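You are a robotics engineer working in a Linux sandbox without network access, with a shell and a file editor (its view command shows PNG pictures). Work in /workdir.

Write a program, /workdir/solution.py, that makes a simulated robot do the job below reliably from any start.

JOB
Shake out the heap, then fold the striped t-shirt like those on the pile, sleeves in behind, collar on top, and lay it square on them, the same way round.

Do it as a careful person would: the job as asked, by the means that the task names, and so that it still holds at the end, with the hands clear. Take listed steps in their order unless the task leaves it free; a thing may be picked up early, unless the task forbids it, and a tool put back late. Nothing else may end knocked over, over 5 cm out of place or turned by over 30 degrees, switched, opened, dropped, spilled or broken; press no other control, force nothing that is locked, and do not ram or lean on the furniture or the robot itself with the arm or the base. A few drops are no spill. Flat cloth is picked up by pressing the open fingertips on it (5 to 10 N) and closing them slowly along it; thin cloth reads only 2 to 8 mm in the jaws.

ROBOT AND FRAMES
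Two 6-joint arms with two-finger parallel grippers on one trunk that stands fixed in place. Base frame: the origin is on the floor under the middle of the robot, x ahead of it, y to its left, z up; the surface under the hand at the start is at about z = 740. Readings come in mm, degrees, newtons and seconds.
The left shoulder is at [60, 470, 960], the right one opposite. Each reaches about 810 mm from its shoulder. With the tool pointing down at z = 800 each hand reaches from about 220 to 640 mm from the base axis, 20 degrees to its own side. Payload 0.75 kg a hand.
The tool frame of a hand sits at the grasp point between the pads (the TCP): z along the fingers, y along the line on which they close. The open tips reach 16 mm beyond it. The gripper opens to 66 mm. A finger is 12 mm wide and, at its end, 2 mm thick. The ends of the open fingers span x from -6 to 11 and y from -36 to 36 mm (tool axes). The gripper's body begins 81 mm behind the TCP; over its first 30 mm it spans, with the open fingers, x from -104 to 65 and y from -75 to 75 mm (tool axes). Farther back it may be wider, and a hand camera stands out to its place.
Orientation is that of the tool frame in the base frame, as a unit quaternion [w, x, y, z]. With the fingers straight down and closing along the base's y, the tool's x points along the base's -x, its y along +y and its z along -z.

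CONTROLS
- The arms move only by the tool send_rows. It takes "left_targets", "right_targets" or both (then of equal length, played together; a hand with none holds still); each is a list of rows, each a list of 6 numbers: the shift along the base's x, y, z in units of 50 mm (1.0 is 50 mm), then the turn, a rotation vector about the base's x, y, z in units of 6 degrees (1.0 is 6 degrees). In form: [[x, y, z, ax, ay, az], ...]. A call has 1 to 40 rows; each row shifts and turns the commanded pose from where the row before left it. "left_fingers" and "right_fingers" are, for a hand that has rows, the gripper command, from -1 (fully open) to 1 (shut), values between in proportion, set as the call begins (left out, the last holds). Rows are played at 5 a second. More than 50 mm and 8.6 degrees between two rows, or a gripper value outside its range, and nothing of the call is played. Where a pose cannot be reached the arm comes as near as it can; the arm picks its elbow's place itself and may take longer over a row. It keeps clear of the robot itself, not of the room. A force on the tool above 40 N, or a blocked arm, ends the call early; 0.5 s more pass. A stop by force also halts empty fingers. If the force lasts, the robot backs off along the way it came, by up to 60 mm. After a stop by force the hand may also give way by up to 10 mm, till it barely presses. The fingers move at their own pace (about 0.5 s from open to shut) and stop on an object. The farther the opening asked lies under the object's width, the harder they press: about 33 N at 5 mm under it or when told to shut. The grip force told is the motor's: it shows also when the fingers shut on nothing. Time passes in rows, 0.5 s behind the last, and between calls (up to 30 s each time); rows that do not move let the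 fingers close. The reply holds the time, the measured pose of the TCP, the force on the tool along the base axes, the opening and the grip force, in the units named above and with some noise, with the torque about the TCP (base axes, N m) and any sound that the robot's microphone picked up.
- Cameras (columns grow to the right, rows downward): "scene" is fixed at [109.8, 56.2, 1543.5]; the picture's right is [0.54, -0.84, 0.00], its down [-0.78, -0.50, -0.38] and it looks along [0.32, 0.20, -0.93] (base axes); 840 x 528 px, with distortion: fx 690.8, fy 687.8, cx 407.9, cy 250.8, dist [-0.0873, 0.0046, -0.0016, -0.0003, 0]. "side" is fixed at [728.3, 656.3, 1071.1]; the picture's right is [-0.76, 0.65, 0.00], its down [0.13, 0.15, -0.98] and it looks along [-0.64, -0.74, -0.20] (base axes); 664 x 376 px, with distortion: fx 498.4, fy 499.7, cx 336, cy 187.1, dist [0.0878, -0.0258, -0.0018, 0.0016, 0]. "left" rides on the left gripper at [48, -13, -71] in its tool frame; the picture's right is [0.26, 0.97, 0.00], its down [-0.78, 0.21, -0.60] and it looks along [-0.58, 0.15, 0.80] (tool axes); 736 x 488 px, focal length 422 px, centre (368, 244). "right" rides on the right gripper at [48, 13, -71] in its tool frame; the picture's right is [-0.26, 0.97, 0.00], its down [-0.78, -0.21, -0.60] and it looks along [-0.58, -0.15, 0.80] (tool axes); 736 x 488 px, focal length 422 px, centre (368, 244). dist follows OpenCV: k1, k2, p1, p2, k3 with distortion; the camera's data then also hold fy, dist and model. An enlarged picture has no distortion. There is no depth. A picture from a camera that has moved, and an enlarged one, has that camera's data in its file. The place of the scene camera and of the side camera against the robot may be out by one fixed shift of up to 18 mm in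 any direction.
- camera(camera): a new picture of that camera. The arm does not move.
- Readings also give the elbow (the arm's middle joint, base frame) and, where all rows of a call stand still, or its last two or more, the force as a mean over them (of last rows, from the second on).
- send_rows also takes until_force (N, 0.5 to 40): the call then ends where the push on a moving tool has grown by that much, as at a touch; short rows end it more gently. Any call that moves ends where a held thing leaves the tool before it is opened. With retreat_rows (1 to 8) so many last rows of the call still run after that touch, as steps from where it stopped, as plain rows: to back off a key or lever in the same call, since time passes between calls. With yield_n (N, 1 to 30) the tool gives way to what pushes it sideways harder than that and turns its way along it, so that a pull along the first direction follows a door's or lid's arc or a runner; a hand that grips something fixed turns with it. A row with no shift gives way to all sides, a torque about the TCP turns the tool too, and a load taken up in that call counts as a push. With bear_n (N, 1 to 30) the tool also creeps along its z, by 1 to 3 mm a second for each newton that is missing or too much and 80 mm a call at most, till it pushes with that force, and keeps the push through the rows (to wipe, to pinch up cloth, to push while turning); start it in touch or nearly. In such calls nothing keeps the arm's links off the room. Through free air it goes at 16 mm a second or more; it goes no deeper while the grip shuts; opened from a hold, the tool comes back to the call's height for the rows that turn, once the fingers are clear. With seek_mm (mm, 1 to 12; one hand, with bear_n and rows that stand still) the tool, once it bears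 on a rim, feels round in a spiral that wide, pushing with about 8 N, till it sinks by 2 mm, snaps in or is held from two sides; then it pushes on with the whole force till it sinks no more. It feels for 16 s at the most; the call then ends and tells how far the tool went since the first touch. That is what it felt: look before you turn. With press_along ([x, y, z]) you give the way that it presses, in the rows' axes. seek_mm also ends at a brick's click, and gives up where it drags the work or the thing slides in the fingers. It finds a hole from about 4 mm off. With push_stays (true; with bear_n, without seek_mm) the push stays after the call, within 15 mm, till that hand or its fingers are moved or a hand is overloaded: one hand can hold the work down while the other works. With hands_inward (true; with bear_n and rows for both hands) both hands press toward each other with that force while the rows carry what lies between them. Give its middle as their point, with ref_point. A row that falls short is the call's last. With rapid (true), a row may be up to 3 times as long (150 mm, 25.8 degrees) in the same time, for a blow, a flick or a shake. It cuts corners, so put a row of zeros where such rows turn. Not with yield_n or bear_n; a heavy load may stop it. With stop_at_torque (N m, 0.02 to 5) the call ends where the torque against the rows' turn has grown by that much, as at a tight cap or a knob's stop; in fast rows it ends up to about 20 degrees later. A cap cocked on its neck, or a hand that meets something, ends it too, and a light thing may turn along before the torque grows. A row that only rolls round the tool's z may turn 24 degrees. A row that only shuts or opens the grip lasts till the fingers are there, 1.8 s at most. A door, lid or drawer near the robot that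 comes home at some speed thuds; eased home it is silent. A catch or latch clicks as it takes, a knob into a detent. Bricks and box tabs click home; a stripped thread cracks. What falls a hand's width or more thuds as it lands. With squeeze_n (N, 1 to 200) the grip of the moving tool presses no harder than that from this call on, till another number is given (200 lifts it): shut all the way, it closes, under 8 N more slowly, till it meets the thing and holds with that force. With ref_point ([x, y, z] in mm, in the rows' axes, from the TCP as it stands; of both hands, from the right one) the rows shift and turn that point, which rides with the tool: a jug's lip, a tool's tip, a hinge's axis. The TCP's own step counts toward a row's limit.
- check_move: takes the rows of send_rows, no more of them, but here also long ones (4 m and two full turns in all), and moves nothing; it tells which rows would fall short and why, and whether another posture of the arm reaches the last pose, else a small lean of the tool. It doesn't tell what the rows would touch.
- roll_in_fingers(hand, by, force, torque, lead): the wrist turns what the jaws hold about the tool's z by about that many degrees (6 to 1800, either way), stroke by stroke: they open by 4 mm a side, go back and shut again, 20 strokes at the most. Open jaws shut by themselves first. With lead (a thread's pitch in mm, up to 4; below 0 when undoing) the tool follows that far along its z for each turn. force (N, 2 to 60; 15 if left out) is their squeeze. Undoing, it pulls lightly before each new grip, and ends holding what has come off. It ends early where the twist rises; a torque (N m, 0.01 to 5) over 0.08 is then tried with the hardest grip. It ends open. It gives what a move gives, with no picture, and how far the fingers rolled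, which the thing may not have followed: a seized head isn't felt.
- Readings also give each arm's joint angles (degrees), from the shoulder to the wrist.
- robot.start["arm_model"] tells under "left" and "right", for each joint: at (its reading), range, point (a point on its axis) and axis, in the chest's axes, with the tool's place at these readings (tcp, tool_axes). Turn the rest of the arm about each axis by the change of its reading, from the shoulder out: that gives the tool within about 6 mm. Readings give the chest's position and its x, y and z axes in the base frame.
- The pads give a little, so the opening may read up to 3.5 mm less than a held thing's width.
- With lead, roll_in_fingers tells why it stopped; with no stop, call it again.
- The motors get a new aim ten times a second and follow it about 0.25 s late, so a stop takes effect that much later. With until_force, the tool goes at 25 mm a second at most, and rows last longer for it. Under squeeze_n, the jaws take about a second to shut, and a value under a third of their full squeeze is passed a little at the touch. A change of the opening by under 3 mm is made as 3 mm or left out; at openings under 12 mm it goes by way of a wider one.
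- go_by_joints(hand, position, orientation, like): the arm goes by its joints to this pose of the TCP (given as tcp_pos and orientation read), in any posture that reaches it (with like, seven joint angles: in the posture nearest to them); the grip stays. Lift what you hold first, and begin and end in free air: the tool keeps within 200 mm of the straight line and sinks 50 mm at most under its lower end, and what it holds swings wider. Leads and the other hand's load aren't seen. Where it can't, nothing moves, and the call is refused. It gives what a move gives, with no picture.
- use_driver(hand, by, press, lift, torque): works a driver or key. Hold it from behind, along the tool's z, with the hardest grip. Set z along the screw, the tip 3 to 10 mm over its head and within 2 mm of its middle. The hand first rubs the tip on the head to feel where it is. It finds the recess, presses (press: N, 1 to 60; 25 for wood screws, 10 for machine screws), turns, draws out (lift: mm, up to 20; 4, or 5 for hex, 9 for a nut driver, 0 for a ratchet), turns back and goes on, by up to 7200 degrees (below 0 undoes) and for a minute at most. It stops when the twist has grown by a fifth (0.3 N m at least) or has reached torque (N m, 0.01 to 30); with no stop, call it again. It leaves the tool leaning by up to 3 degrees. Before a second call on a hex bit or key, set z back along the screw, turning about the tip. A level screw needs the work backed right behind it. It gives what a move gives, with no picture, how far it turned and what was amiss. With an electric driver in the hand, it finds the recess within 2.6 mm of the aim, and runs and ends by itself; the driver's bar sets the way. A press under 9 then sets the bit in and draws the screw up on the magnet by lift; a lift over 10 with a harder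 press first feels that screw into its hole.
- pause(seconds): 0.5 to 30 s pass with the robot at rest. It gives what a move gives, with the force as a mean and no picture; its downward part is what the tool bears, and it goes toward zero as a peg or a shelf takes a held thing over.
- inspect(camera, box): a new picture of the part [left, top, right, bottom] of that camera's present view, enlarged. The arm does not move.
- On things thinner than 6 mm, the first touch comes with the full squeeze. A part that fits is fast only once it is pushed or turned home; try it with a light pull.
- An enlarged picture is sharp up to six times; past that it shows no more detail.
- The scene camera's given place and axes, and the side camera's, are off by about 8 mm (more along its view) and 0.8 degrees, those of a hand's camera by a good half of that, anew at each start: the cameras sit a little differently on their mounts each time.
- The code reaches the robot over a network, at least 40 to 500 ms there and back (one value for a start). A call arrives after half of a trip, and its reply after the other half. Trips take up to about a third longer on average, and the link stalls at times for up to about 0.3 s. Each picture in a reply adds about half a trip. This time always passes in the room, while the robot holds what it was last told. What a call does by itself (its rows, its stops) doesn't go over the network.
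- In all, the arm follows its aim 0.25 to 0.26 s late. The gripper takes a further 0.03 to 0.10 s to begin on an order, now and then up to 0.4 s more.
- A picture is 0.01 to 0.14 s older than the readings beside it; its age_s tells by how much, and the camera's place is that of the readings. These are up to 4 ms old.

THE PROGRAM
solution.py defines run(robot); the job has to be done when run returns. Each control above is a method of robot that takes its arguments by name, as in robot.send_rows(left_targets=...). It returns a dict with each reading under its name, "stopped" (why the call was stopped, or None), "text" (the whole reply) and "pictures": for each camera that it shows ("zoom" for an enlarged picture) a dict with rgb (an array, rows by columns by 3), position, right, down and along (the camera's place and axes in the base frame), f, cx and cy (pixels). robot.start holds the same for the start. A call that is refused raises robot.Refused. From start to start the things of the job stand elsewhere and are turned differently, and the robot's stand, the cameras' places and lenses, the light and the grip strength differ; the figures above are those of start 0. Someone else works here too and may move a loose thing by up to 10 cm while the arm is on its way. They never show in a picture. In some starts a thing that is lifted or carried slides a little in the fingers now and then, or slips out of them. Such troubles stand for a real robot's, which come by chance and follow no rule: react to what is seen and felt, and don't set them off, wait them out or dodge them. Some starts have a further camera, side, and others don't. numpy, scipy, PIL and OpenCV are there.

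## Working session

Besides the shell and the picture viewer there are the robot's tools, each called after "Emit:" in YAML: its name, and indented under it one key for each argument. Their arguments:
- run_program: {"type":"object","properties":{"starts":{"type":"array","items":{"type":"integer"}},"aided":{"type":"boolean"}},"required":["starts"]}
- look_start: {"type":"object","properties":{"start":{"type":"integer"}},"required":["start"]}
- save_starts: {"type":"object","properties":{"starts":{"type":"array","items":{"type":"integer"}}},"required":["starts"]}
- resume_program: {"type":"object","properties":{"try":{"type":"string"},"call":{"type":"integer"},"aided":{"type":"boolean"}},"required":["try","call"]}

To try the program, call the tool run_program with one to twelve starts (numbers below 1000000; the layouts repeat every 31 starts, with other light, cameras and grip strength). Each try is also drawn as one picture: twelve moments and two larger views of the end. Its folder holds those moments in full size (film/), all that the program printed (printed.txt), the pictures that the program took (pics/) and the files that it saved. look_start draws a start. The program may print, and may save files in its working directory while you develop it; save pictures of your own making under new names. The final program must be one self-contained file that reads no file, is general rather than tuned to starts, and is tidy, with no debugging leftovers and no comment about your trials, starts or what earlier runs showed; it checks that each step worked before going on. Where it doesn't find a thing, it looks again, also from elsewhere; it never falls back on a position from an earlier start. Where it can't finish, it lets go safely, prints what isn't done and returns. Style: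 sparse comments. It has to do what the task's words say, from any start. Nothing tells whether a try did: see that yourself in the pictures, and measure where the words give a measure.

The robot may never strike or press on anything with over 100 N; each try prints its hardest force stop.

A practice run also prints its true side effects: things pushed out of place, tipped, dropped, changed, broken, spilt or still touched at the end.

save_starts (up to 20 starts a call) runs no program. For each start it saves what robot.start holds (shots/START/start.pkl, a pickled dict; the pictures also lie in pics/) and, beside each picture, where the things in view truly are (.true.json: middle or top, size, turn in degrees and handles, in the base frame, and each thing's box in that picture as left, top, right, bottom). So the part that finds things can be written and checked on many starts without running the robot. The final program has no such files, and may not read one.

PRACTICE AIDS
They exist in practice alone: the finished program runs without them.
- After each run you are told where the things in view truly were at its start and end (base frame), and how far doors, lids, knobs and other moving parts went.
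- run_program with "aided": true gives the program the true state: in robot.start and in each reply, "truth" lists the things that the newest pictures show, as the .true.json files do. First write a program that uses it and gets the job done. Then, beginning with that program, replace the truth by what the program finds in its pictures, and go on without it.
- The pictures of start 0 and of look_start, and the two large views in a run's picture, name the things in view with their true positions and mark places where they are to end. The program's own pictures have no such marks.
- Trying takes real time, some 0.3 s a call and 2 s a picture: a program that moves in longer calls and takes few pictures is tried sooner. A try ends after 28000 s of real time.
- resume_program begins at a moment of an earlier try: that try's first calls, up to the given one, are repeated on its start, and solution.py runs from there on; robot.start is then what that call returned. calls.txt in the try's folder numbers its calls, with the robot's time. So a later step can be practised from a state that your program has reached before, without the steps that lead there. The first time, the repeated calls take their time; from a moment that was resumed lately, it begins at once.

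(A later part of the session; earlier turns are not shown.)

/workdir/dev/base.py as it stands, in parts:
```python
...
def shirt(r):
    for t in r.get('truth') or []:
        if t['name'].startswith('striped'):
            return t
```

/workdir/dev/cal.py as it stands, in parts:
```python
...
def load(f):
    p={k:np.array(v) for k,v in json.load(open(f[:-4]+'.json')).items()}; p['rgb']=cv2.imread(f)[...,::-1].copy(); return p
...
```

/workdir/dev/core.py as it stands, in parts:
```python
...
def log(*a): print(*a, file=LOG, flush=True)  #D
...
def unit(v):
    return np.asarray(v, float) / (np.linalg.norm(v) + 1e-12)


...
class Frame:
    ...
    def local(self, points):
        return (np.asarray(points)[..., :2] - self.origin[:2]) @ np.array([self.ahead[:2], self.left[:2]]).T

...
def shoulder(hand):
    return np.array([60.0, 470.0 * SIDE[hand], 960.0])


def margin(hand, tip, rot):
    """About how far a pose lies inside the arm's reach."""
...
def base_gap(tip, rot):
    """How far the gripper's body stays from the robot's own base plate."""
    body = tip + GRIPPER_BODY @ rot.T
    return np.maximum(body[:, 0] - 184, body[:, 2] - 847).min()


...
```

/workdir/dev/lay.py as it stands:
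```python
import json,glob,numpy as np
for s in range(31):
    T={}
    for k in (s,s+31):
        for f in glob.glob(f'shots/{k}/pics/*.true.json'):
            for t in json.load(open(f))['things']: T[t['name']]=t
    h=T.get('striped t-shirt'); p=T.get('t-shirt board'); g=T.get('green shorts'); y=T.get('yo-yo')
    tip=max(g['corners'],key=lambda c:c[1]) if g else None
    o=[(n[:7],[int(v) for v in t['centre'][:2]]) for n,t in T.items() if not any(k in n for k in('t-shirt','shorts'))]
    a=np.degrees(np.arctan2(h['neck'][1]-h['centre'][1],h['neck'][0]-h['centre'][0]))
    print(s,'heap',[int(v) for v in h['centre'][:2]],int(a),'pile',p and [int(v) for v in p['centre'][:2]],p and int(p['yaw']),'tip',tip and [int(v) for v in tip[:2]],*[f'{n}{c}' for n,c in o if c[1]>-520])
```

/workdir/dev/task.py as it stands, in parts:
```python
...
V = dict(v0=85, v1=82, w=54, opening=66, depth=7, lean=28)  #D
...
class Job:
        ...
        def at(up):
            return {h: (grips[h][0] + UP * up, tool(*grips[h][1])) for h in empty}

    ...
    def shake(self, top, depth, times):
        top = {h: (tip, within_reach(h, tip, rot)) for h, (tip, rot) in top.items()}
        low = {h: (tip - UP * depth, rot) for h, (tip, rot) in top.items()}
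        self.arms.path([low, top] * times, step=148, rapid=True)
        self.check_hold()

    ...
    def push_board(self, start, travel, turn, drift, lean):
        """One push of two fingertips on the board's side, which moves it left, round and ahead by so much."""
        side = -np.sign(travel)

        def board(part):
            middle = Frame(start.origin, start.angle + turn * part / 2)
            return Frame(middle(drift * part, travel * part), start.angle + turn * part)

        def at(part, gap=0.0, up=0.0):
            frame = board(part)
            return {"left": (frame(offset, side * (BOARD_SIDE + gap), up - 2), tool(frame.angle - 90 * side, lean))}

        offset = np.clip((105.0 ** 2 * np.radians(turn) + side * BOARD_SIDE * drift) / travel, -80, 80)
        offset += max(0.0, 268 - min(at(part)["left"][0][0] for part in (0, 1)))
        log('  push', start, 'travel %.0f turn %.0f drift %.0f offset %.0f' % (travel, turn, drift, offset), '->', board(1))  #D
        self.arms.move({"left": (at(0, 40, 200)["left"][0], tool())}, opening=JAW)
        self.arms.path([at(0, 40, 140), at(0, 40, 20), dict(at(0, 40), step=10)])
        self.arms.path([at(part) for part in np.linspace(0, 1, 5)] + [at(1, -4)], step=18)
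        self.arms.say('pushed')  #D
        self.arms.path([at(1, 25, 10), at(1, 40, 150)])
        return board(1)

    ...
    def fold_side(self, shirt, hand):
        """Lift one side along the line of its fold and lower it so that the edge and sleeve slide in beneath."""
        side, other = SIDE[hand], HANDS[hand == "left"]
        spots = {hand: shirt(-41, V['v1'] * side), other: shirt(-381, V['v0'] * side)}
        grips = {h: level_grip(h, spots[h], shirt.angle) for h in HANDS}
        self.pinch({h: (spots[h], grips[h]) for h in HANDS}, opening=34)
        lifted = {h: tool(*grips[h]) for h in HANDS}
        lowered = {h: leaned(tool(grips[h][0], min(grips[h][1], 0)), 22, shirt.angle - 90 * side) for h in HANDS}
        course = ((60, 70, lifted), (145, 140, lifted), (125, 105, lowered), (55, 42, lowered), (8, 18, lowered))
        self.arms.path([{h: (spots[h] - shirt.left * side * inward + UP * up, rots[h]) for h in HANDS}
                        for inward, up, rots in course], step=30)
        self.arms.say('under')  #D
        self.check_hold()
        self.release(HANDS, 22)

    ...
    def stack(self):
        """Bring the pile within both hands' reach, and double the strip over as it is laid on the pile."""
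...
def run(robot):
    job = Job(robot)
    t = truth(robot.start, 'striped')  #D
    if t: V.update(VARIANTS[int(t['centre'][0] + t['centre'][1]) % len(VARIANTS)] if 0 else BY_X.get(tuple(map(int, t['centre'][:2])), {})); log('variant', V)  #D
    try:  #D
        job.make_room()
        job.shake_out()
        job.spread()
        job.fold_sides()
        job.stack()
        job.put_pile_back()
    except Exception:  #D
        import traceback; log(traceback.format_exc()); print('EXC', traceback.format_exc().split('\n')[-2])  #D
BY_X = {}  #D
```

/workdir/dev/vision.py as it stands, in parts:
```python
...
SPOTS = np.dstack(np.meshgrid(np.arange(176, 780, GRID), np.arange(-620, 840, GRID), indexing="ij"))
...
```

```bash
cd /workdir; sed -i 's/self.arms.path(\[low, top\] \* times, step=148, rapid=True)/self.arms.path([low, low, top, top] * times, step=148, rapid=True)/' dev/task.py
cat > dev/fake2.py <<'E'
"""Kinematic dry run of the real task code with synthetic masks: reach, joint limits, gaps, push planning."""
import pickle, json, sys, glob, numpy as np, importlib.util, os, cv2
from scipy.spatial.transform import Rotation as Rot
os.chdir('/tmp')
spec=importlib.util.spec_from_file_location('sol','/workdir/solution.py'); sol=importlib.util.module_from_spec(spec); spec.loader.exec_module(sol)
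F=sol.Frame; qm=lambda q:Rot.from_quat([q[1],q[2],q[3],q[0]]).as_matrix()
O=np.array([(65,15),(20,75),(-20,75),(-104,10),(-104,-10),(-20,-75),(20,-75),(65,-15)],float)
O=np.concatenate([O+(np.roll(O,-1,0)-O)*f for f in (0,1/3,2/3)])
BOX=np.array([[x,y,z] for z in (-81,-111) for x,y in O]+[[0,0,z] for z in (16,-30,-160,-200)])
def rolls(h,tip,R):
    w=tip-R[:,2]*215.7-sol.shoulder(h); out,d=np.hypot(*w[:2]),min(605,np.linalg.norm(w))
    t=np.arctan2(out,w[2])-np.arccos(np.clip((305.9**2+d*d-300**2)/(2*305.9*d),-1,1)); r=sol.unit([w[0],w[1],0])
    f=sol.unit(w-305.9*(np.sin(t)*r+np.cos(t)*sol.UP)); n=np.cross(sol.UP,r); a=sol.unit(np.cross(f,R[:,2]))
    ang=lambda u,v,ax:np.degrees(np.arctan2(np.cross(u,v)@ax,u@v))
    return ang(n,a,f),ang(a,R[:,1],R[:,2]),np.degrees(np.arccos(f@R[:,2]))
def poly(pts):
    m=np.zeros(sol.SPOTS.shape[:2],'u1'); p=np.array(pts)[:,:2]; cv2.fillPoly(m,[np.stack([(p[:,1]+620)/2,(p[:,0]-176)/2],1).round().astype('i4')],1); return m>0
rect=lambda f,a,b:[f(a*i,b*j) for i,j in((1,1),(1,-1),(-1,-1),(-1,1))]
class W: pass
class FV(sol.View):
    def __init__(s,pic,z,shift=0):
        s.shirt=poly(W.shirt if W.shirt is not None else rect(W.pile,112,98)); s.red=poly(rect(W.pile,114,94))&~s.shirt; s.green=poly([(406,W.tip),(300,W.tip-150),(520,W.tip-150)])
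        s.inside=s.known=np.ones_like(s.red); s.light=s.red*0.
sol.View=FV
class R:
    class Refused(Exception): pass
    def __init__(s,n):
        s.start=pickle.load(open(f'/workdir/shots/{n}/start.pkl','rb')); T={}
        for k in (n,n+31):
            for f in glob.glob(f'/workdir/shots/{k}/pics/*.true.json'):
                for t in json.load(open(f))['things']: T[t['name']]=t
        p=T.get('t-shirt board',dict(centre=[380,430],yaw=-90)); W.pile=W.home=F(p['centre'],p['yaw']+90); W.tip=max(c[1] for c in T['green shorts']['corners']) if 'green shorts' in T else -285
        h=T['striped t-shirt']; c=np.array(h['centre']); A,B=[np.array(q)+sol.unit(q-c)*12 for q in h['own_corners'][2:]]; n_=np.cross(sol.UP,sol.unit(B-A))
        W.shirt=[A,c+n_*85,B,c-n_*85]; s.st=dict(s.start); s.n=0; s.msgs=[]; s.pushes=0; s.rel=0; s.prev={}
    def camera(s,camera): return dict(pictures={camera:None})
    def go_by_joints(s,**k): raise SystemExit
    def send_rows(s,**k):
        st=dict(s.st); s.n+=1
        P={h:(np.array(st[h+'_tcp_pos']),qm(st[h+'_orientation'])) for h in sol.HANDS}
        n=max(len(k.get(h+'_targets',[])) for h in sol.HANDS); assert n<=40
        bad={}
        def note(key,val,lim,*info):
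            if val<lim and (key not in bad or val<bad[key][0]): bad[key]=(round(val),*info)
        for i in range(n):
            for h in sol.HANDS:
                rows=k.get(h+'_targets')
                if not rows: continue
                r=np.array(rows[i]); lim=3 if k.get('rapid') else 1; p,Rm=P[h]
                assert np.linalg.norm(r[:3])<=lim+1e-6 and np.linalg.norm(r[3:])*6<=8.6*lim,r
                p=p+r[:3]*50; Rm=Rot.from_rotvec(r[3:]*6,degrees=True).as_matrix()@Rm; P[h]=p,Rm; tip=p+Rm[:,2]*16; at=(h[0],*[int(v) for v in tip],'lean',round(np.degrees(np.arccos(min(1,-Rm[2,2])))))
                note('margin',sol.margin(h,tip,Rm),8,*at); note('plate',sol.base_gap(tip,Rm),-1,*at); B=p+BOX[:48]@Rm.T; note('low',B[:,2].min(),756,*at)
                j5,j7,j6=rolls(h,tip,Rm); note('j7',175-abs(j7),6,*at); note('j5',120-abs(j5),0,*at); note('j6',j6,8,*at)
                if s.pushes==0 or not W.pushing:
                    L=abs(W.pile.local(B))-(115,95); note('pile',np.maximum(L.max(1),B[:,2]-811).min(),4,*at)
            A,B=[p+BOX@Rm.T for p,Rm in P.values()]; note('gap',np.linalg.norm(A[:,None]-B,axis=2).min(),26)
        if bad: s.msgs.append((s.n,[f.function for f in __import__('inspect').stack()[2:7] if f.function not in('path','move','run','<module>')],bad))
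        for h,(p,Rm) in P.items():
            q=Rot.from_matrix(Rm).as_quat(); st[h+'_tcp_pos']=list(p); st[h+'_orientation']=[q[3],*q[:3]]
            if h+'_fingers' in k: st[h+'_gripper_width']=max(4,(1-k[h+'_fingers'])*33)
        st['t']+=n*0.2+0.6; s.st=st; return st
W.pushing=False
pb=sol.Job.push_board
def push(self,*a,**k):
    self.robot.pushes+=1; W.pushing=True; f=pb(self,*a,**k); W.pushing=False; e=np.random.randn(3)*(3,3,2); W.pile=F(f.origin[:2]+e[:2],f.angle+e[2]); self.robot.track.append(W.pile); return f
sol.Job.push_board=push
rl=sol.Job.release
def release(self,hands,opening):
    y=np.mean([self.arms.aim[h][0][1] for h in hands]); who=sys._getframe(1).f_code.co_name
    if len(hands)==1: d=self.arms.aim[hands[0]][0]-W.shirt[0]; d[2]=0; W.shirt=[W.shirt[0]+d*1.3]+[p+d*.5 for p in W.shirt[1:]]
    elif who=='shake_out': W.shirt=[(250,y+155),(250,y-155),(480,y-160),(530,y-225),(530,y+225),(480,y+160)]
    elif who=='spread': W.y=y; W.sides={1:161,-1:161}; W.shirt=[(210,y+161),(210,y-161),(633,y-161),(633,y+161)]
    elif who=='fold_side': W.sides[1 if y>W.y else -1]=87; W.shirt=[(210,W.y+W.sides[1]),(210,W.y-W.sides[-1]),(633,W.y-W.sides[-1]),(633,W.y+W.sides[1])]
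    else: W.shirt=None
    rl(self,hands,opening)
sol.Job.release=release
for n in (map(int,sys.argv[1:]) if sys.argv[1:] else range(31)):
    r=R(n); r.track=[]; sol.run(r); print(n,'calls',r.n,'t',round(r.st['t']),W.home,r.track if len(sys.argv)>1 else (len(r.track),W.pile))
    for m in r.msgs: print('    ',*m)
E
cat dev/core.py dev/vision.py dev/task.py > solution.py; time python3 dev/fake2.py 2>&1 | cut -c1-170 | head -120
```

```text
0 calls 53 t 131 (392,506 @6.0) (2, (394,507 @8.6))
1 calls 64 t 153 (331,319 @-22.0) (4, (333,322 @-19.9))
     61 ['push_board', 'push', 'move_pile', 'put_pile_back'] {'plate': (-1, 'l', 264, 223, 737, 'lean', 8)}
     62 ['push_board', 'push', 'move_pile', 'put_pile_back'] {'plate': (-6, 'l', 255, 199, 747, 'lean', 8)}
2 calls 53 t 128 (315,447 @6.0) (2, (319,446 @4.4))
3 calls 64 t 155 (423,316 @-19.0) (4, (398,314 @-19.7))
4 calls 70 t 169 (388,488 @-16.0) (4, (388,494 @-12.2))
5 calls 53 t 128 (375,437 @-5.0) (2, (373,437 @-1.6))
6 calls 63 t 154 (391,466 @17.0) (4, (398,462 @17.8))
7 calls 59 t 141 (376,262 @0.0) (3, (375,264 @1.6))
8 calls 53 t 128 (323,439 @2.0) (2, (322,439 @2.1))
9 calls 63 t 152 (346,408 @-9.0) (4, (348,408 @-8.6))
10 calls 63 t 151 (383,439 @12.0) (4, (382,440 @13.6))
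11 calls 53 t 132 (328,597 @-5.0) (2, (324,602 @-6.5))
     21 ['pinch', 'fold_side', 'fold_sides'] {'plate': (-4, 'r', 252, 100, 742, 'lean', 7)}
     22 ['fingers', 'pinch', 'fold_side', 'fold_sides'] {'plate': (-4, 'r', 252, 100, 733, 'lean', 7)}
     23 ['fold_side', 'fold_sides'] {'plate': (-4, 'r', 252, 85, 752, 'lean', 6)}
12 calls 64 t 154 (364,334 @-24.0) (4, (364,335 @-23.8))
     62 ['push_board', 'push', 'move_pile', 'put_pile_back'] {'plate': (-6, 'l', 256, 230, 748, 'lean', 8)}
13 calls 63 t 152 (361,419 @11.0) (4, (357,423 @9.1))
14 calls 65 t 157 (331,557 @-7.0) (3, (335,559 @-4.9))
15 calls 63 t 158 (391,564 @-17.0) (4, (393,566 @-16.8))
     21 ['pinch', 'fold_side', 'fold_sides'] {'plate': (-4, 'r', 252, 99, 742, 'lean', 7)}
     22 ['fingers', 'pinch', 'fold_side', 'fold_sides'] {'plate': (-4, 'r', 252, 99, 733, 'lean', 7)}
     23 ['fold_side', 'fold_sides'] {'plate': (-4, 'r', 252, 84, 752, 'lean', 6)}
16 calls 53 t 131 (390,540 @0.0) (2, (388,542 @2.6))
17 calls 53 t 128 (380,430 @0.0) (2, (377,428 @-0.0))
18 calls 70 t 170 (389,498 @-16.0) (4, (392,497 @-18.3))
19 calls 70 t 168 (338,477 @-12.0) (4, (337,476 @-9.0))
     11 ['pinch', 'shake_out'] {'gap': (21,)}
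     12 ['fingers', 'pinch', 'shake_out'] {'gap': (21,)}
     13 ['shake_out'] {'gap': (21,)}
     68 ['push_board', 'push', 'move_pile', 'put_pile_back'] {'plate': (-1, 'l', 262, 351, 748, 'lean', 8)}
20 calls 63 t 152 (399,424 @-9.0) (4, (400,429 @-9.5))
21 calls 63 t 154 (382,465 @-30.0) (4, (379,468 @-29.5))
     61 ['push_board', 'push', 'move_pile', 'put_pile_back'] {'plate': (-2, 'l', 263, 373, 747, 'lean', 8)}
22 calls 63 t 153 (337,427 @26.0) (4, (340,428 @27.9))
23 calls 63 t 155 (369,515 @-28.0) (4, (370,515 @-29.8))
     61 ['push_board', 'push', 'move_pile', 'put_pile_back'] {'plate': (-6, 'l', 255, 418, 747, 'lean', 8)}
24 calls 59 t 142 (355,277 @0.0) (3, (356,276 @-4.5))
25 calls 53 t 128 (388,353 @0.0) (2, (385,354 @-1.6))
26 calls 70 t 172 (364,568 @16.0) (4, (361,564 @14.0))
     28 ['pinch', 'fold_side', 'fold_sides'] {'plate': (-4, 'r', 252, 99, 742, 'lean', 7)}
     29 ['fingers', 'pinch', 'fold_side', 'fold_sides'] {'plate': (-4, 'r', 252, 99, 733, 'lean', 7)}
     30 ['fold_side', 'fold_sides'] {'plate': (-4, 'r', 252, 84, 752, 'lean', 6)}
27 calls 63 t 154 (398,440 @24.0) (4, (408,434 @24.7))
28 calls 63 t 153 (336,419 @29.0) (4, (334,422 @31.3))
29 calls 59 t 142 (405,305 @6.0) (3, (389,305 @10.6))
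30 calls 63 t 155 (324,522 @-11.0) (4, (326,519 @-12.2))
     61 ['push_board', 'push', 'move_pile', 'put_pile_back'] {'plate': (-1, 'l', 262, 392, 748, 'lean', 8)}
real	1m42.515s
user	1m22.138s
sys	0m20.622s
```

```bash
cd /workdir; python3 - <<'E'
s=open('dev/task.py').read()
s=s.replace('''offset += max(0.0, 268 - min(at(part)["left"][0][0] for part in (0, 1)))''','''offset += max(0.0, 270 - min(at(part, gap)["left"][0][0] for part in (0, 1) for gap in (0, 40)))''')
s=s.replace('''other: shirt(-381, V['v0'] * side)}''','''other: shirt(max(-381, 258 - shirt.origin[0]), V['v0'] * side)}''')
s=s[:s.index("    if t: V.update")]+'''    if t: lay = int(np.linalg.norm(HEAPS - t['centre'][:2], axis=1).argmin()); V.update(BY.get(lay, {})); log('variant', lay, V)  #D
'''+s[s.index("    try:  #D\n        job.make_room"):].replace("BY_X = {}  #D\n","")
import subprocess,re
H=[[int(v) for v in re.search(r'heap \[(-?\d+), (-?\d+)\]',l).groups()] for l in subprocess.check_output(['python3','dev/lay.py'],text=True).strip().split('\n')]
s+=f"HEAPS = np.array({H})  #D\n"
open('dev/task.py','w').write(s)
E
cat > dev/var.py <<'E'
BY = {11: dict(depth=12), 26: dict(depth=12), 8: dict(depth=12), 21: dict(opening=54), 28: dict(opening=54), 13: dict(opening=54, depth=12), 20: dict(opening=54, depth=12)}  #D
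E
cat dev/core.py dev/vision.py dev/task.py dev/var.py > solution.py; python3 dev/fake2.py 3 11 23 | cut -c1-200
```

```text
3 calls 64 t 155 (423,316 @-19.0) [(418,381 @-2.0), (355,205 @-1.6), (378,270 @-2.2), (406,323 @-20.7)]
11 calls 53 t 132 (328,597 @-5.0) [(332,222 @-3.0), (329,603 @-11.4)]
23 calls 63 t 156 (369,515 @-28.0) [(347,428 @-1.8), (353,205 @1.7), (350,435 @3.6), (368,511 @-28.2)]
```

Emit:
run_program:
  starts: [62,65,66,69,73,88,83,90,67,70,75,82]
  aided: true

```text
start 62: the program ran to its end; ended at 172 s after 75 calls; force stops 0; side effects: none; picture: runs/017_start62/film.png
truly, at the start (base frame, mm): striped t-shirt middle [433.0, 156.0, 772.0], its own corners (two of the hem, then the upper outer ends) [[356.0, 175.0, 741.0], [428.0, 162.0, 741.0], [453.0, 48.0, 741.0], [403.0, 246.0, 741.0]], the middle of its top edge [507.0, 111.0, 745.0], 21% lying open; folded red t-shirt middle [388.0, 506.0, 801.0], turned -84.0 degrees; folded grey t-shirt middle [395.0, 507.0, 780.0], turned -83.0 degrees; folded yellow t-shirt middle [391.0, 507.0, 759.0], turned -85.0 degrees; t-shirt board middle [391.0, 506.0, 744.0], turned -84.0 degrees; yo-yo middle [240.0, -220.0, 755.0], turned 90.0 degrees; green shorts middle [423.0, -319.0, 768.0], its own corners (two of the hem, then the upper outer ends) [[378.0, -302.0, 741.0], [404.0, -411.0, 741.0], [454.0, -372.0, 743.0], [471.0, -335.0, 741.0]], the middle of its top edge [543.0, -329.0, 756.0], 25% lying open; whistle middle [213.0, -341.0, 749.0], turned -98.0 degrees
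truly, at the end (base frame, mm): striped t-shirt middle [385.0, 497.0, 828.0], its own corners (two of the hem, then the upper outer ends) [[462.0, 556.0, 822.0], [512.0, 467.0, 818.0], [432.0, 512.0, 826.0], [397.0, 520.0, 823.0]], the middle of its top edge [483.0, 497.0, 834.0], 26% lying open; folded red t-shirt middle [382.0, 501.0, 801.0], turned -87.0 degrees; folded grey t-shirt middle [392.0, 502.0, 780.0], turned -86.0 degrees; folded yellow t-shirt middle [389.0, 505.0, 759.0], turned -88.0 degrees; t-shirt board middle [393.0, 503.0, 744.0], turned -88.0 degrees; green shorts middle [423.0, -319.0, 768.0], its own corners (two of the hem, then the upper outer ends) [[378.0, -302.0, 741.0], [404.0, -411.0, 741.0], [454.0, -372.0, 743.0], [471.0, -335.0, 741.0]], the middle of its top edge [543.0, -329.0, 756.0], 25% lying open; whistle middle [213.0, -341.0, 749.0], turned -98.0 degrees

start 65: the program ran to its end; ended at 111 s after 50 calls; force stops 0; side effects: none; picture: runs/017_start65/film.png
truly, at the start (base frame, mm): striped t-shirt middle [446.0, -143.0, 772.0], its own corners (two of the hem, then the upper outer ends) [[367.0, -148.0, 741.0], [439.0, -139.0, 741.0], [496.0, -241.0, 741.0], [390.0, -66.0, 741.0]], the middle of its top edge [530.0, -165.0, 745.0], 21% lying open; folded red t-shirt middle [420.0, 318.0, 801.0], turned -109.0 degrees; folded grey t-shirt middle [421.0, 311.0, 780.0], turned -108.0 degrees; folded yellow t-shirt middle [423.0, 317.0, 759.0], turned -110.0 degrees; t-shirt board middle [423.0, 316.0, 744.0], turned -109.0 degrees; yo-yo middle [290.0, -470.0, 755.0], turned 90.0 degrees; green shorts middle [473.0, -569.0, 768.0], its own corners (two of the hem, then the upper outer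 ends) [[427.0, -552.0, 741.0], [454.0, -661.0, 741.0], [504.0, -622.0, 743.0], [521.0, -585.0, 741.0]], the middle of its top edge [593.0, -580.0, 756.0], 25% lying open
truly, at the end (base frame, mm): striped t-shirt middle [446.0, -143.0, 772.0], its own corners (two of the hem, then the upper outer ends) [[367.0, -148.0, 741.0], [439.0, -139.0, 741.0], [496.0, -241.0, 741.0], [390.0, -66.0, 741.0]], the middle of its top edge [530.0, -165.0, 745.0], 21% lying open; folded red t-shirt middle [425.0, 341.0, 801.0], turned -103.0 degrees; folded grey t-shirt middle [427.0, 330.0, 780.0], turned -103.0 degrees; folded yellow t-shirt middle [427.0, 341.0, 759.0], turned -104.0 degrees; t-shirt board middle [428.0, 341.0, 744.0], turned -103.0 degrees; whistle middle [263.0, -591.0, 749.0], turned -98.0 degrees; yo-yo middle [290.0, -470.0, 755.0], turned 90.0 degrees; green shorts middle [473.0, -569.0, 768.0], its own corners (two of the hem, then the upper outer ends) [[427.0, -552.0, 741.0], [454.0, -661.0, 741.0], [504.0, -622.0, 743.0], [521.0, -585.0, 741.0]], the middle of its top edge [593.0, -580.0, 756.0], 25% lying open
EXC <run_path>.Trouble: the pile's board does not go where it is pushed

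start 66: the program ran to its end; ended at 259 s after 111 calls; force stops 0; side effects: tee board was pushed out of place; picture: runs/017_start66/film.png
truly, at the start (base frame, mm): striped t-shirt middle [432.0, 158.0, 772.0], its own corners (two of the hem, then the upper outer ends) [[355.0, 141.0, 741.0], [425.0, 160.0, 741.0], [497.0, 68.0, 741.0], [366.0, 225.0, 741.0]], the middle of its top edge [519.0, 149.0, 745.0], 20% lying open; yo-yo middle [240.0, -270.0, 755.0], turned 90.0 degrees; green shorts middle [423.0, -369.0, 768.0], its own corners (two of the hem, then the upper outer ends) [[377.0, -352.0, 741.0], [404.0, -461.0, 741.0], [454.0, -422.0, 743.0], [471.0, -385.0, 741.0]], the middle of its top edge [543.0, -380.0, 756.0], 25% lying open; folded red t-shirt middle [385.0, 489.0, 801.0], turned -106.0 degrees; folded grey t-shirt middle [387.0, 480.0, 780.0], turned -105.0 degrees; whistle middle [213.0, -391.0, 749.0], turned -98.0 degrees; folded yellow t-shirt middle [388.0, 489.0, 759.0], turned -107.0 degrees; t-shirt board middle [388.0, 487.0, 744.0], turned -106.0 degrees
truly, at the end (base frame, mm): striped t-shirt middle [373.0, 546.0, 831.0], its own corners (two of the hem, then the upper outer ends) [[464.0, 526.0, 819.0], [401.0, 480.0, 813.0], [394.0, 488.0, 840.0], [407.0, 542.0, 828.0]], the middle of its top edge [472.0, 505.0, 821.0], 26% lying open; folded red t-shirt middle [385.0, 561.0, 801.0], turned -117.0 degrees; folded grey t-shirt middle [388.0, 553.0, 780.0], turned -115.0 degrees; folded yellow t-shirt middle [391.0, 555.0, 759.0], turned -116.0 degrees; t-shirt board middle [391.0, 551.0, 744.0], turned -115.0 degrees; green shorts middle [423.0, -369.0, 768.0], its own corners (two of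 the hem, then the upper outer ends) [[377.0, -352.0, 741.0], [404.0, -461.0, 741.0], [454.0, -422.0, 743.0], [471.0, -385.0, 741.0]], the middle of its top edge [543.0, -380.0, 756.0], 25% lying open; whistle middle [213.0, -391.0, 749.0], turned -98.0 degrees
EXC <run_path>.Trouble: the pile's board does not go where it is pushed

start 69: the program ran to its end; ended at 99 s after 48 calls; force stops 0; side effects: tee board was pushed out of place; picture: runs/017_start69/film.png
truly, at the start (base frame, mm): striped t-shirt middle [498.0, -82.0, 772.0], its own corners (two of the hem, then the upper outer ends) [[419.0, -89.0, 741.0], [491.0, -78.0, 741.0], [551.0, -178.0, 741.0], [440.0, -7.0, 741.0]], the middle of its top edge [582.0, -101.0, 745.0], 20% lying open; folded red t-shirt middle [373.0, 262.0, 801.0], turned -90.0 degrees; folded grey t-shirt middle [379.0, 259.0, 780.0], turned -89.0 degrees; folded yellow t-shirt middle [376.0, 263.0, 759.0], turned -90.0 degrees; t-shirt board middle [376.0, 262.0, 744.0], turned -90.0 degrees; yo-yo middle [290.0, -470.0, 755.0], turned 90.0 degrees
truly, at the end (base frame, mm): striped t-shirt middle [498.0, -82.0, 772.0], its own corners (two of the hem, then the upper outer ends) [[419.0, -89.0, 741.0], [491.0, -78.0, 741.0], [551.0, -178.0, 741.0], [440.0, -7.0, 741.0]], the middle of its top edge [582.0, -101.0, 745.0], 20% lying open; folded red t-shirt middle [363.0, 386.0, 801.0], turned -85.0 degrees; folded grey t-shirt middle [371.0, 384.0, 780.0], turned -85.0 degrees; folded yellow t-shirt middle [367.0, 384.0, 759.0], turned -86.0 degrees; t-shirt board middle [368.0, 384.0, 744.0], turned -86.0 degrees; yo-yo middle [290.0, -470.0, 755.0], turned 90.0 degrees; whistle middle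 [263.0, -591.0, 749.0], turned -98.0 degrees; green shorts middle [473.0, -569.0, 768.0], its own corners (two of the hem, then the upper outer ends) [[427.0, -552.0, 741.0], [454.0, -661.0, 741.0], [504.0, -622.0, 743.0], [521.0, -585.0, 741.0]], the middle of its top edge [593.0, -580.0, 756.0], 25% lying open
EXC <run_path>.Trouble: the pile's board does not go where it is pushed

start 73: the program ran to its end; ended at 185 s after 71 calls; force stops 1, the hardest at 40 N; side effects: tee board was pushed out of place; kid tee is still touched; picture: runs/017_start73/film.png
truly, at the start (base frame, mm): striped t-shirt middle [429.0, 143.0, 772.0], its own corners (two of the hem, then the upper outer ends) [[355.0, 171.0, 741.0], [425.0, 149.0, 741.0], [435.0, 33.0, 741.0], [410.0, 236.0, 741.0]], the middle of its top edge [497.0, 89.0, 745.0], 21% lying open; yo-yo middle [240.0, -170.0, 755.0], turned 90.0 degrees; folded red t-shirt middle [325.0, 598.0, 801.0], turned -94.0 degrees; folded grey t-shirt middle [328.0, 590.0, 780.0], turned -94.0 degrees; folded yellow t-shirt middle [327.0, 598.0, 759.0], turned -95.0 degrees; t-shirt board middle [328.0, 597.0, 744.0], turned -95.0 degrees; green shorts middle [423.0, -269.0, 768.0], its own corners (two of the hem, then the upper outer ends) [[377.0, -252.0, 741.0], [404.0, -361.0, 741.0], [454.0, -322.0, 743.0], [471.0, -285.0, 741.0]], the middle of its top edge [543.0, -280.0, 756.0], 25% lying open; whistle middle [213.0, -291.0, 749.0], turned -98.0 degrees
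truly, at the end (base frame, mm): striped t-shirt middle [329.0, 540.0, 830.0], its own corners (two of the hem, then the upper outer ends) [[397.0, 569.0, 816.0], [442.0, 454.0, 809.0], [369.0, 532.0, 844.0], [380.0, 576.0, 839.0]], the middle of its top edge [422.0, 533.0, 820.0], 26% lying open; folded grey t-shirt middle [329.0, 534.0, 780.0], turned -93.0 degrees; t-shirt board middle [330.0, 539.0, 744.0], turned -94.0 degrees; folded yellow t-shirt middle [329.0, 541.0, 759.0], turned -94.0 degrees; folded red t-shirt middle [320.0, 537.0, 801.0], turned -94.0 degrees
EXC <run_path>.Trouble: a move was cut short (stopped in row 26 (left hand): the force on the tool passed its limit at 40 N (the readings are from after the stop); the commanded pose is now the measured one)

start 88: the program ran to its end; ended at 154 s after 64 calls; force stops 1, the hardest at 40 N; side effects: tee board was pushed out of place; picture: runs/017_start88/film.png
truly, at the start (base frame, mm): striped t-shirt middle [454.0, 227.0, 772.0], its own corners (two of the hem, then the upper outer ends) [[377.0, 206.0, 741.0], [447.0, 229.0, 741.0], [522.0, 140.0, 741.0], [385.0, 291.0, 741.0]], the middle of its top edge [541.0, 221.0, 745.0], 20% lying open; yo-yo middle [240.0, -170.0, 755.0], turned 90.0 degrees; folded red t-shirt middle [361.0, 568.0, 801.0], turned -74.0 degrees; folded grey t-shirt middle [367.0, 566.0, 780.0], turned -74.0 degrees; folded yellow t-shirt middle [363.0, 568.0, 759.0], turned -75.0 degrees; green shorts middle [423.0, -269.0, 768.0], its own corners (two of the hem, then the upper outer ends) [[377.0, -252.0, 741.0], [404.0, -361.0, 741.0], [454.0, -322.0, 743.0], [471.0, -285.0, 741.0]], the middle of its top edge [543.0, -280.0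, 756.0], 25% lying open; t-shirt board middle [364.0, 568.0, 744.0], turned -74.0 degrees; whistle middle [213.0, -291.0, 749.0], turned -98.0 degrees
truly, at the end (base frame, mm): striped t-shirt middle [421.0, 8.0, 750.0], its own corners (two of the hem, then the upper outer ends) [[202.0, 31.0, 742.0], [209.0, -23.0, 743.0], [521.0, -47.0, 745.0], [528.0, 89.0, 741.0]], the middle of its top edge [616.0, 4.0, 742.0], 49% lying open; folded yellow t-shirt middle [362.0, 357.0, 759.0], turned -85.0 degrees; t-shirt board middle [363.0, 349.0, 744.0], turned -84.0 degrees; folded grey t-shirt middle [365.0, 356.0, 780.0], turned -84.0 degrees; folded red t-shirt middle [356.0, 350.0, 801.0], turned -87.0 degrees; green shorts middle [423.0, -269.0, 768.0], its own corners (two of the hem, then the upper outer ends) [[377.0, -252.0, 741.0], [404.0, -361.0, 741.0], [454.0, -322.0, 743.0], [471.0, -285.0, 741.0]], the middle of its top edge [543.0, -280.0, 756.0], 25% lying open
EXC <run_path>.Trouble: a move was cut short (stopped in row 18 (left hand): the force on the tool passed its limit at 40 N (the readings are from after the stop); the commanded pose is now the measured one)

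start 83: the program ran to its end; ended at 205 s after 87 calls; force stops 0; side effects: none; picture: runs/017_start83/film.png
truly, at the start (base frame, mm): striped t-shirt middle [421.0, -4.0, 772.0], its own corners (two of the hem, then the upper outer ends) [[343.0, -18.0, 741.0], [414.0, -2.0, 741.0], [481.0, -97.0, 741.0], [358.0, 66.0, 741.0]], the middle of its top edge [507.0, -17.0, 745.0], 21% lying open; yo-yo middle [240.0, -320.0, 755.0], turned 90.0 degrees; folded red t-shirt middle [380.0, 468.0, 801.0], turned -120.0 degrees; folded grey t-shirt middle [379.0, 466.0, 780.0], turned -120.0 degrees; folded yellow t-shirt middle [382.0, 467.0, 759.0], turned -121.0 degrees; t-shirt board middle [382.0, 465.0, 744.0], turned -120.0 degrees
truly, at the end (base frame, mm): striped t-shirt middle [364.0, 496.0, 829.0], its own corners (two of the hem, then the upper outer ends) [[509.0, 506.0, 819.0], [421.0, 444.0, 832.0], [391.0, 480.0, 824.0], [372.0, 481.0, 841.0]], the middle of its top edge [451.0, 467.0, 823.0], 26% lying open; folded red t-shirt middle [356.0, 487.0, 801.0], turned -113.0 degrees; folded grey t-shirt middle [358.0, 483.0, 780.0], turned -111.0 degrees; folded yellow t-shirt middle [360.0, 488.0, 759.0], turned -112.0 degrees; t-shirt board middle [361.0, 485.0, 744.0], turned -111.0 degrees; green shorts middle [423.0, -419.0, 768.0], its own corners (two of the hem, then the upper outer ends) [[377.0, -402.0, 741.0], [404.0, -511.0, 741.0], [454.0, -472.0, 743.0], [471.0, -435.0, 741.0]], the middle of its top edge [543.0, -430.0, 756.0], 25% lying open; whistle middle [213.0, -441.0, 749.0], turned -98.0 degrees; yo-yo middle [240.0, -320.0, 755.0], turned 90.0 degrees

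start 90: the program ran to its end; ended at 202 s after 81 calls; force stops 0; side effects: none; picture: runs/017_start90/film.png
truly, at the start (base frame, mm): striped t-shirt middle [456.0, -15.0, 772.0], its own corners (two of the hem, then the upper outer ends) [[377.0, -16.0, 741.0], [450.0, -11.0, 741.0], [501.0, -115.0, 741.0], [405.0, 65.0, 741.0]], the middle of its top edge [539.0, -41.0, 745.0], 21% lying open; folded red t-shirt middle [333.0, 418.0, 801.0], turned -61.0 degrees; folded grey t-shirt middle [338.0, 412.0, 780.0], turned -60.0 degrees; yo-yo middle [240.0, -320.0, 755.0], turned 90.0 degrees; folded yellow t-shirt middle [335.0, 419.0, 759.0], turned -62.0 degrees; t-shirt board middle [336.0, 419.0, 744.0], turned -61.0 degrees; green shorts middle [423.0, -419.0, 768.0], its own corners (two of the hem, then the upper outer ends) [[378.0, -402.0, 741.0], [404.0, -511.0, 741.0], [454.0, -472.0, 743.0], [471.0, -435.0, 741.0]], the middle of its top edge [543.0, -429.0, 756.0], 25% lying open; whistle middle [213.0, -441.0, 749.0], turned -98.0 degrees
truly, at the end (base frame, mm): striped t-shirt middle [311.0, 433.0, 828.0], its own corners (two of the hem, then the upper outer ends) [[391.0, 524.0, 820.0], [451.0, 429.0, 823.0], [343.0, 439.0, 828.0], [330.0, 461.0, 837.0]], the middle of its top edge [400.0, 435.0, 837.0], 28% lying open; folded red t-shirt middle [312.0, 435.0, 801.0], turned -76.0 degrees; folded grey t-shirt middle [320.0, 435.0, 780.0], turned -76.0 degrees; folded yellow t-shirt middle [317.0, 435.0, 759.0], turned -78.0 degrees; t-shirt board middle [319.0, 435.0, 744.0], turned -78.0 degrees; green shorts middle [423.0, -419.0, 768.0], its own corners (two of the hem, then the upper outer ends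) [[378.0, -402.0, 741.0], [404.0, -511.0, 741.0], [454.0, -472.0, 743.0], [471.0, -435.0, 741.0]], the middle of its top edge [543.0, -429.0, 756.0], 25% lying open; whistle middle [213.0, -441.0, 749.0], turned -98.0 degrees; yo-yo middle [240.0, -320.0, 755.0], turned 90.0 degrees

start 67: the program ran to its end; ended at 183 s after 71 calls; force stops 0; side effects: none; picture: runs/017_start67/film.png
truly, at the start (base frame, mm): striped t-shirt middle [445.0, -12.0, 772.0], its own corners (two of the hem, then the upper outer ends) [[366.0, -1.0, 741.0], [439.0, -8.0, 741.0], [474.0, -119.0, 741.0], [406.0, 74.0, 741.0]], the middle of its top edge [522.0, -51.0, 745.0], 20% lying open; folded red t-shirt middle [372.0, 438.0, 801.0], turned -95.0 degrees; folded grey t-shirt middle [375.0, 429.0, 780.0], turned -94.0 degrees; yo-yo middle [240.0, -320.0, 755.0], turned 90.0 degrees; folded yellow t-shirt middle [375.0, 438.0, 759.0], turned -96.0 degrees; t-shirt board middle [375.0, 437.0, 744.0], turned -95.0 degrees; green shorts middle [423.0, -419.0, 768.0], its own corners (two of the hem, then the upper outer ends) [[377.0, -402.0, 741.0], [404.0, -511.0, 741.0], [454.0, -472.0, 743.0], [471.0, -435.0, 741.0]], the middle of its top edge [543.0, -430.0, 756.0], 25% lying open
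truly, at the end (base frame, mm): striped t-shirt middle [372.0, 446.0, 831.0], its own corners (two of the hem, then the upper outer ends) [[466.0, 504.0, 824.0], [476.0, 383.0, 812.0], [407.0, 424.0, 838.0], [419.0, 480.0, 829.0]], the middle of its top edge [468.0, 431.0, 827.0], 24% lying open; folded red t-shirt middle [361.0, 442.0, 801.0], turned -96.0 degrees; folded grey t-shirt middle [367.0, 434.0, 780.0], turned -95.0 degrees; folded yellow t-shirt middle [367.0, 442.0, 759.0], turned -96.0 degrees; t-shirt board middle [369.0, 442.0, 744.0], turned -96.0 degrees; green shorts middle [423.0, -419.0, 768.0], its own corners (two of the hem, then the upper outer ends) [[377.0, -402.0, 741.0], [404.0, -511.0, 741.0], [454.0, -472.0, 743.0], [471.0, -435.0, 741.0]], the middle of its top edge [543.0, -430.0, 756.0], 25% lying open; whistle middle [213.0, -441.0, 749.0], turned -98.0 degrees; yo-yo middle [240.0, -320.0, 755.0], turned 90.0 degrees

start 70: the program ran to its end; ended at 191 s after 69 calls; force stops 0; side effects: none; picture: runs/017_start70/film.png
truly, at the start (base frame, mm): striped t-shirt middle [454.0, 79.0, 772.0], its own corners (two of the hem, then the upper outer ends) [[376.0, 65.0, 741.0], [447.0, 82.0, 741.0], [515.0, -13.0, 741.0], [390.0, 148.0, 741.0]], the middle of its top edge [540.0, 67.0, 745.0], 20% lying open; folded red t-shirt middle [320.0, 440.0, 801.0], turned -88.0 degrees; folded grey t-shirt middle [327.0, 438.0, 780.0], turned -87.0 degrees; yo-yo middle [240.0, -320.0, 755.0], turned 90.0 degrees; folded yellow t-shirt middle [323.0, 441.0, 759.0], turned -89.0 degrees; t-shirt board middle [323.0, 439.0, 744.0], turned -88.0 degrees
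truly, at the end (base frame, mm): striped t-shirt middle [319.0, 447.0, 830.0], its own corners (two of the hem, then the upper outer ends) [[412.0, 460.0, 823.0], [436.0, 375.0, 820.0], [375.0, 431.0, 838.0], [347.0, 451.0, 829.0]], the middle of its top edge [404.0, 445.0, 837.0], 25% lying open; folded red t-shirt middle [329.0, 442.0, 801.0], turned -89.0 degrees; folded grey t-shirt middle [338.0, 439.0, 780.0], turned -89.0 degrees; folded yellow t-shirt middle [334.0, 443.0, 759.0], turned -90.0 degrees; t-shirt board middle [336.0, 445.0, 744.0], turned -90.0 degrees; green shorts middle [423.0, -419.0, 768.0], its own corners (two of the hem, then the upper outer ends) [[378.0, -402.0, 741.0], [404.0, -511.0, 741.0], [454.0, -472.0, 743.0], [471.0, -435.0, 741.0]], the middle of its top edge [543.0, -429.0, 756.0], 25% lying open; whistle middle [213.0, -441.0, 749.0], turned -98.0 degrees; yo-yo middle [240.0, -320.0, 755.0], turned 90.0 degrees

start 75: the program ran to its end; ended at 72 s after 33 calls; force stops 1, the hardest at 40 N; side effects: kid tee is still touched; picture: runs/017_start75/film.png
truly, at the start (base frame, mm): striped t-shirt middle [441.0, 90.0, 772.0], its own corners (two of the hem, then the upper outer ends) [[362.0, 100.0, 741.0], [435.0, 95.0, 741.0], [471.0, -16.0, 741.0], [401.0, 176.0, 741.0]], the middle of its top edge [519.0, 52.0, 745.0], 21% lying open; folded red t-shirt middle [357.0, 420.0, 801.0], turned -79.0 degrees; folded grey t-shirt middle [364.0, 421.0, 780.0], turned -78.0 degrees; folded yellow t-shirt middle [360.0, 420.0, 759.0], turned -79.0 degrees; yo-yo middle [240.0, -320.0, 755.0], turned 90.0 degrees; t-shirt board middle [361.0, 419.0, 744.0], turned -79.0 degrees; green shorts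 middle [423.0, -419.0, 768.0], its own corners (two of the hem, then the upper outer ends) [[378.0, -402.0, 741.0], [404.0, -511.0, 741.0], [454.0, -472.0, 743.0], [471.0, -435.0, 741.0]], the middle of its top edge [543.0, -429.0, 756.0], 25% lying open
truly, at the end (base frame, mm): striped t-shirt middle [421.0, -7.0, 746.0], its own corners (two of the hem, then the upper outer ends) [[208.0, 138.0, 754.0], [215.0, -131.0, 742.0], [490.0, -181.0, 741.0], [513.0, 168.0, 747.0]], the middle of its top edge [602.0, -19.0, 742.0], 83% lying open; folded grey t-shirt middle [364.0, 421.0, 780.0], turned -78.0 degrees; folded yellow t-shirt middle [360.0, 420.0, 759.0], turned -79.0 degrees; t-shirt board middle [361.0, 419.0, 744.0], turned -79.0 degrees; folded red t-shirt middle [357.0, 420.0, 801.0], turned -79.0 degrees; yo-yo middle [240.0, -320.0, 755.0], turned 90.0 degrees
EXC <run_path>.Trouble: a move was cut short (stopped in row 5 (left hand): the force on the tool passed its limit at 40 N (the readings are from after the stop); the commanded pose is now the measured one)

start 82: the program ran to its end; ended at 196 s after 75 calls; force stops 0; side effects: none; picture: runs/017_start82/film.png
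truly, at the start (base frame, mm): striped t-shirt middle [371.0, 9.0, 772.0], its own corners (two of the hem, then the upper outer ends) [[292.0, 14.0, 741.0], [365.0, 13.0, 741.0], [408.0, -95.0, 741.0], [326.0, 92.0, 741.0]], the middle of its top edge [452.0, -24.0, 745.0], 20% lying open; folded red t-shirt middle [396.0, 425.0, 801.0], turned -99.0 degrees; folded grey t-shirt middle [399.0, 414.0, 780.0], turned -99.0 degrees; folded yellow t-shirt middle [399.0, 425.0, 759.0], turned -100.0 degrees; yo-yo middle [240.0, -320.0, 755.0], turned 90.0 degrees; t-shirt board middle [399.0, 424.0, 744.0], turned -99.0 degrees; green shorts middle [423.0, -419.0, 768.0], its own corners (two of the hem, then the upper outer ends) [[377.0, -402.0, 741.0], [404.0, -511.0, 741.0], [454.0, -472.0, 743.0], [471.0, -435.0, 741.0]], the middle of its top edge [543.0, -430.0, 756.0], 25% lying open; whistle middle [213.0, -441.0, 749.0], turned -98.0 degrees
truly, at the end (base frame, mm): striped t-shirt middle [393.0, 433.0, 830.0], its own corners (two of the hem, then the upper outer ends) [[481.0, 437.0, 818.0], [498.0, 334.0, 813.0], [419.0, 414.0, 837.0], [419.0, 441.0, 846.0]], the middle of its top edge [487.0, 408.0, 815.0], 25% lying open; folded red t-shirt middle [395.0, 433.0, 801.0], turned -103.0 degrees; folded grey t-shirt middle [402.0, 424.0, 780.0], turned -101.0 degrees; folded yellow t-shirt middle [403.0, 436.0, 759.0], turned -103.0 degrees; green shorts middle [423.0, -419.0, 768.0], its own corners (two of the hem, then the upper outer ends) [[377.0, -402.0, 741.0], [404.0, -511.0, 741.0], [454.0, -472.0, 743.0], [471.0, -435.0, 741.0]], the middle of its top edge [543.0, -430.0, 756.0], 25% lying open; t-shirt board middle [405.0, 434.0, 744.0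], turned -102.0 degrees; whistle middle [213.0, -441.0, 749.0], turned -98.0 degrees; yo-yo middle [240.0, -320.0, 755.0], turned 90.0 degrees
```

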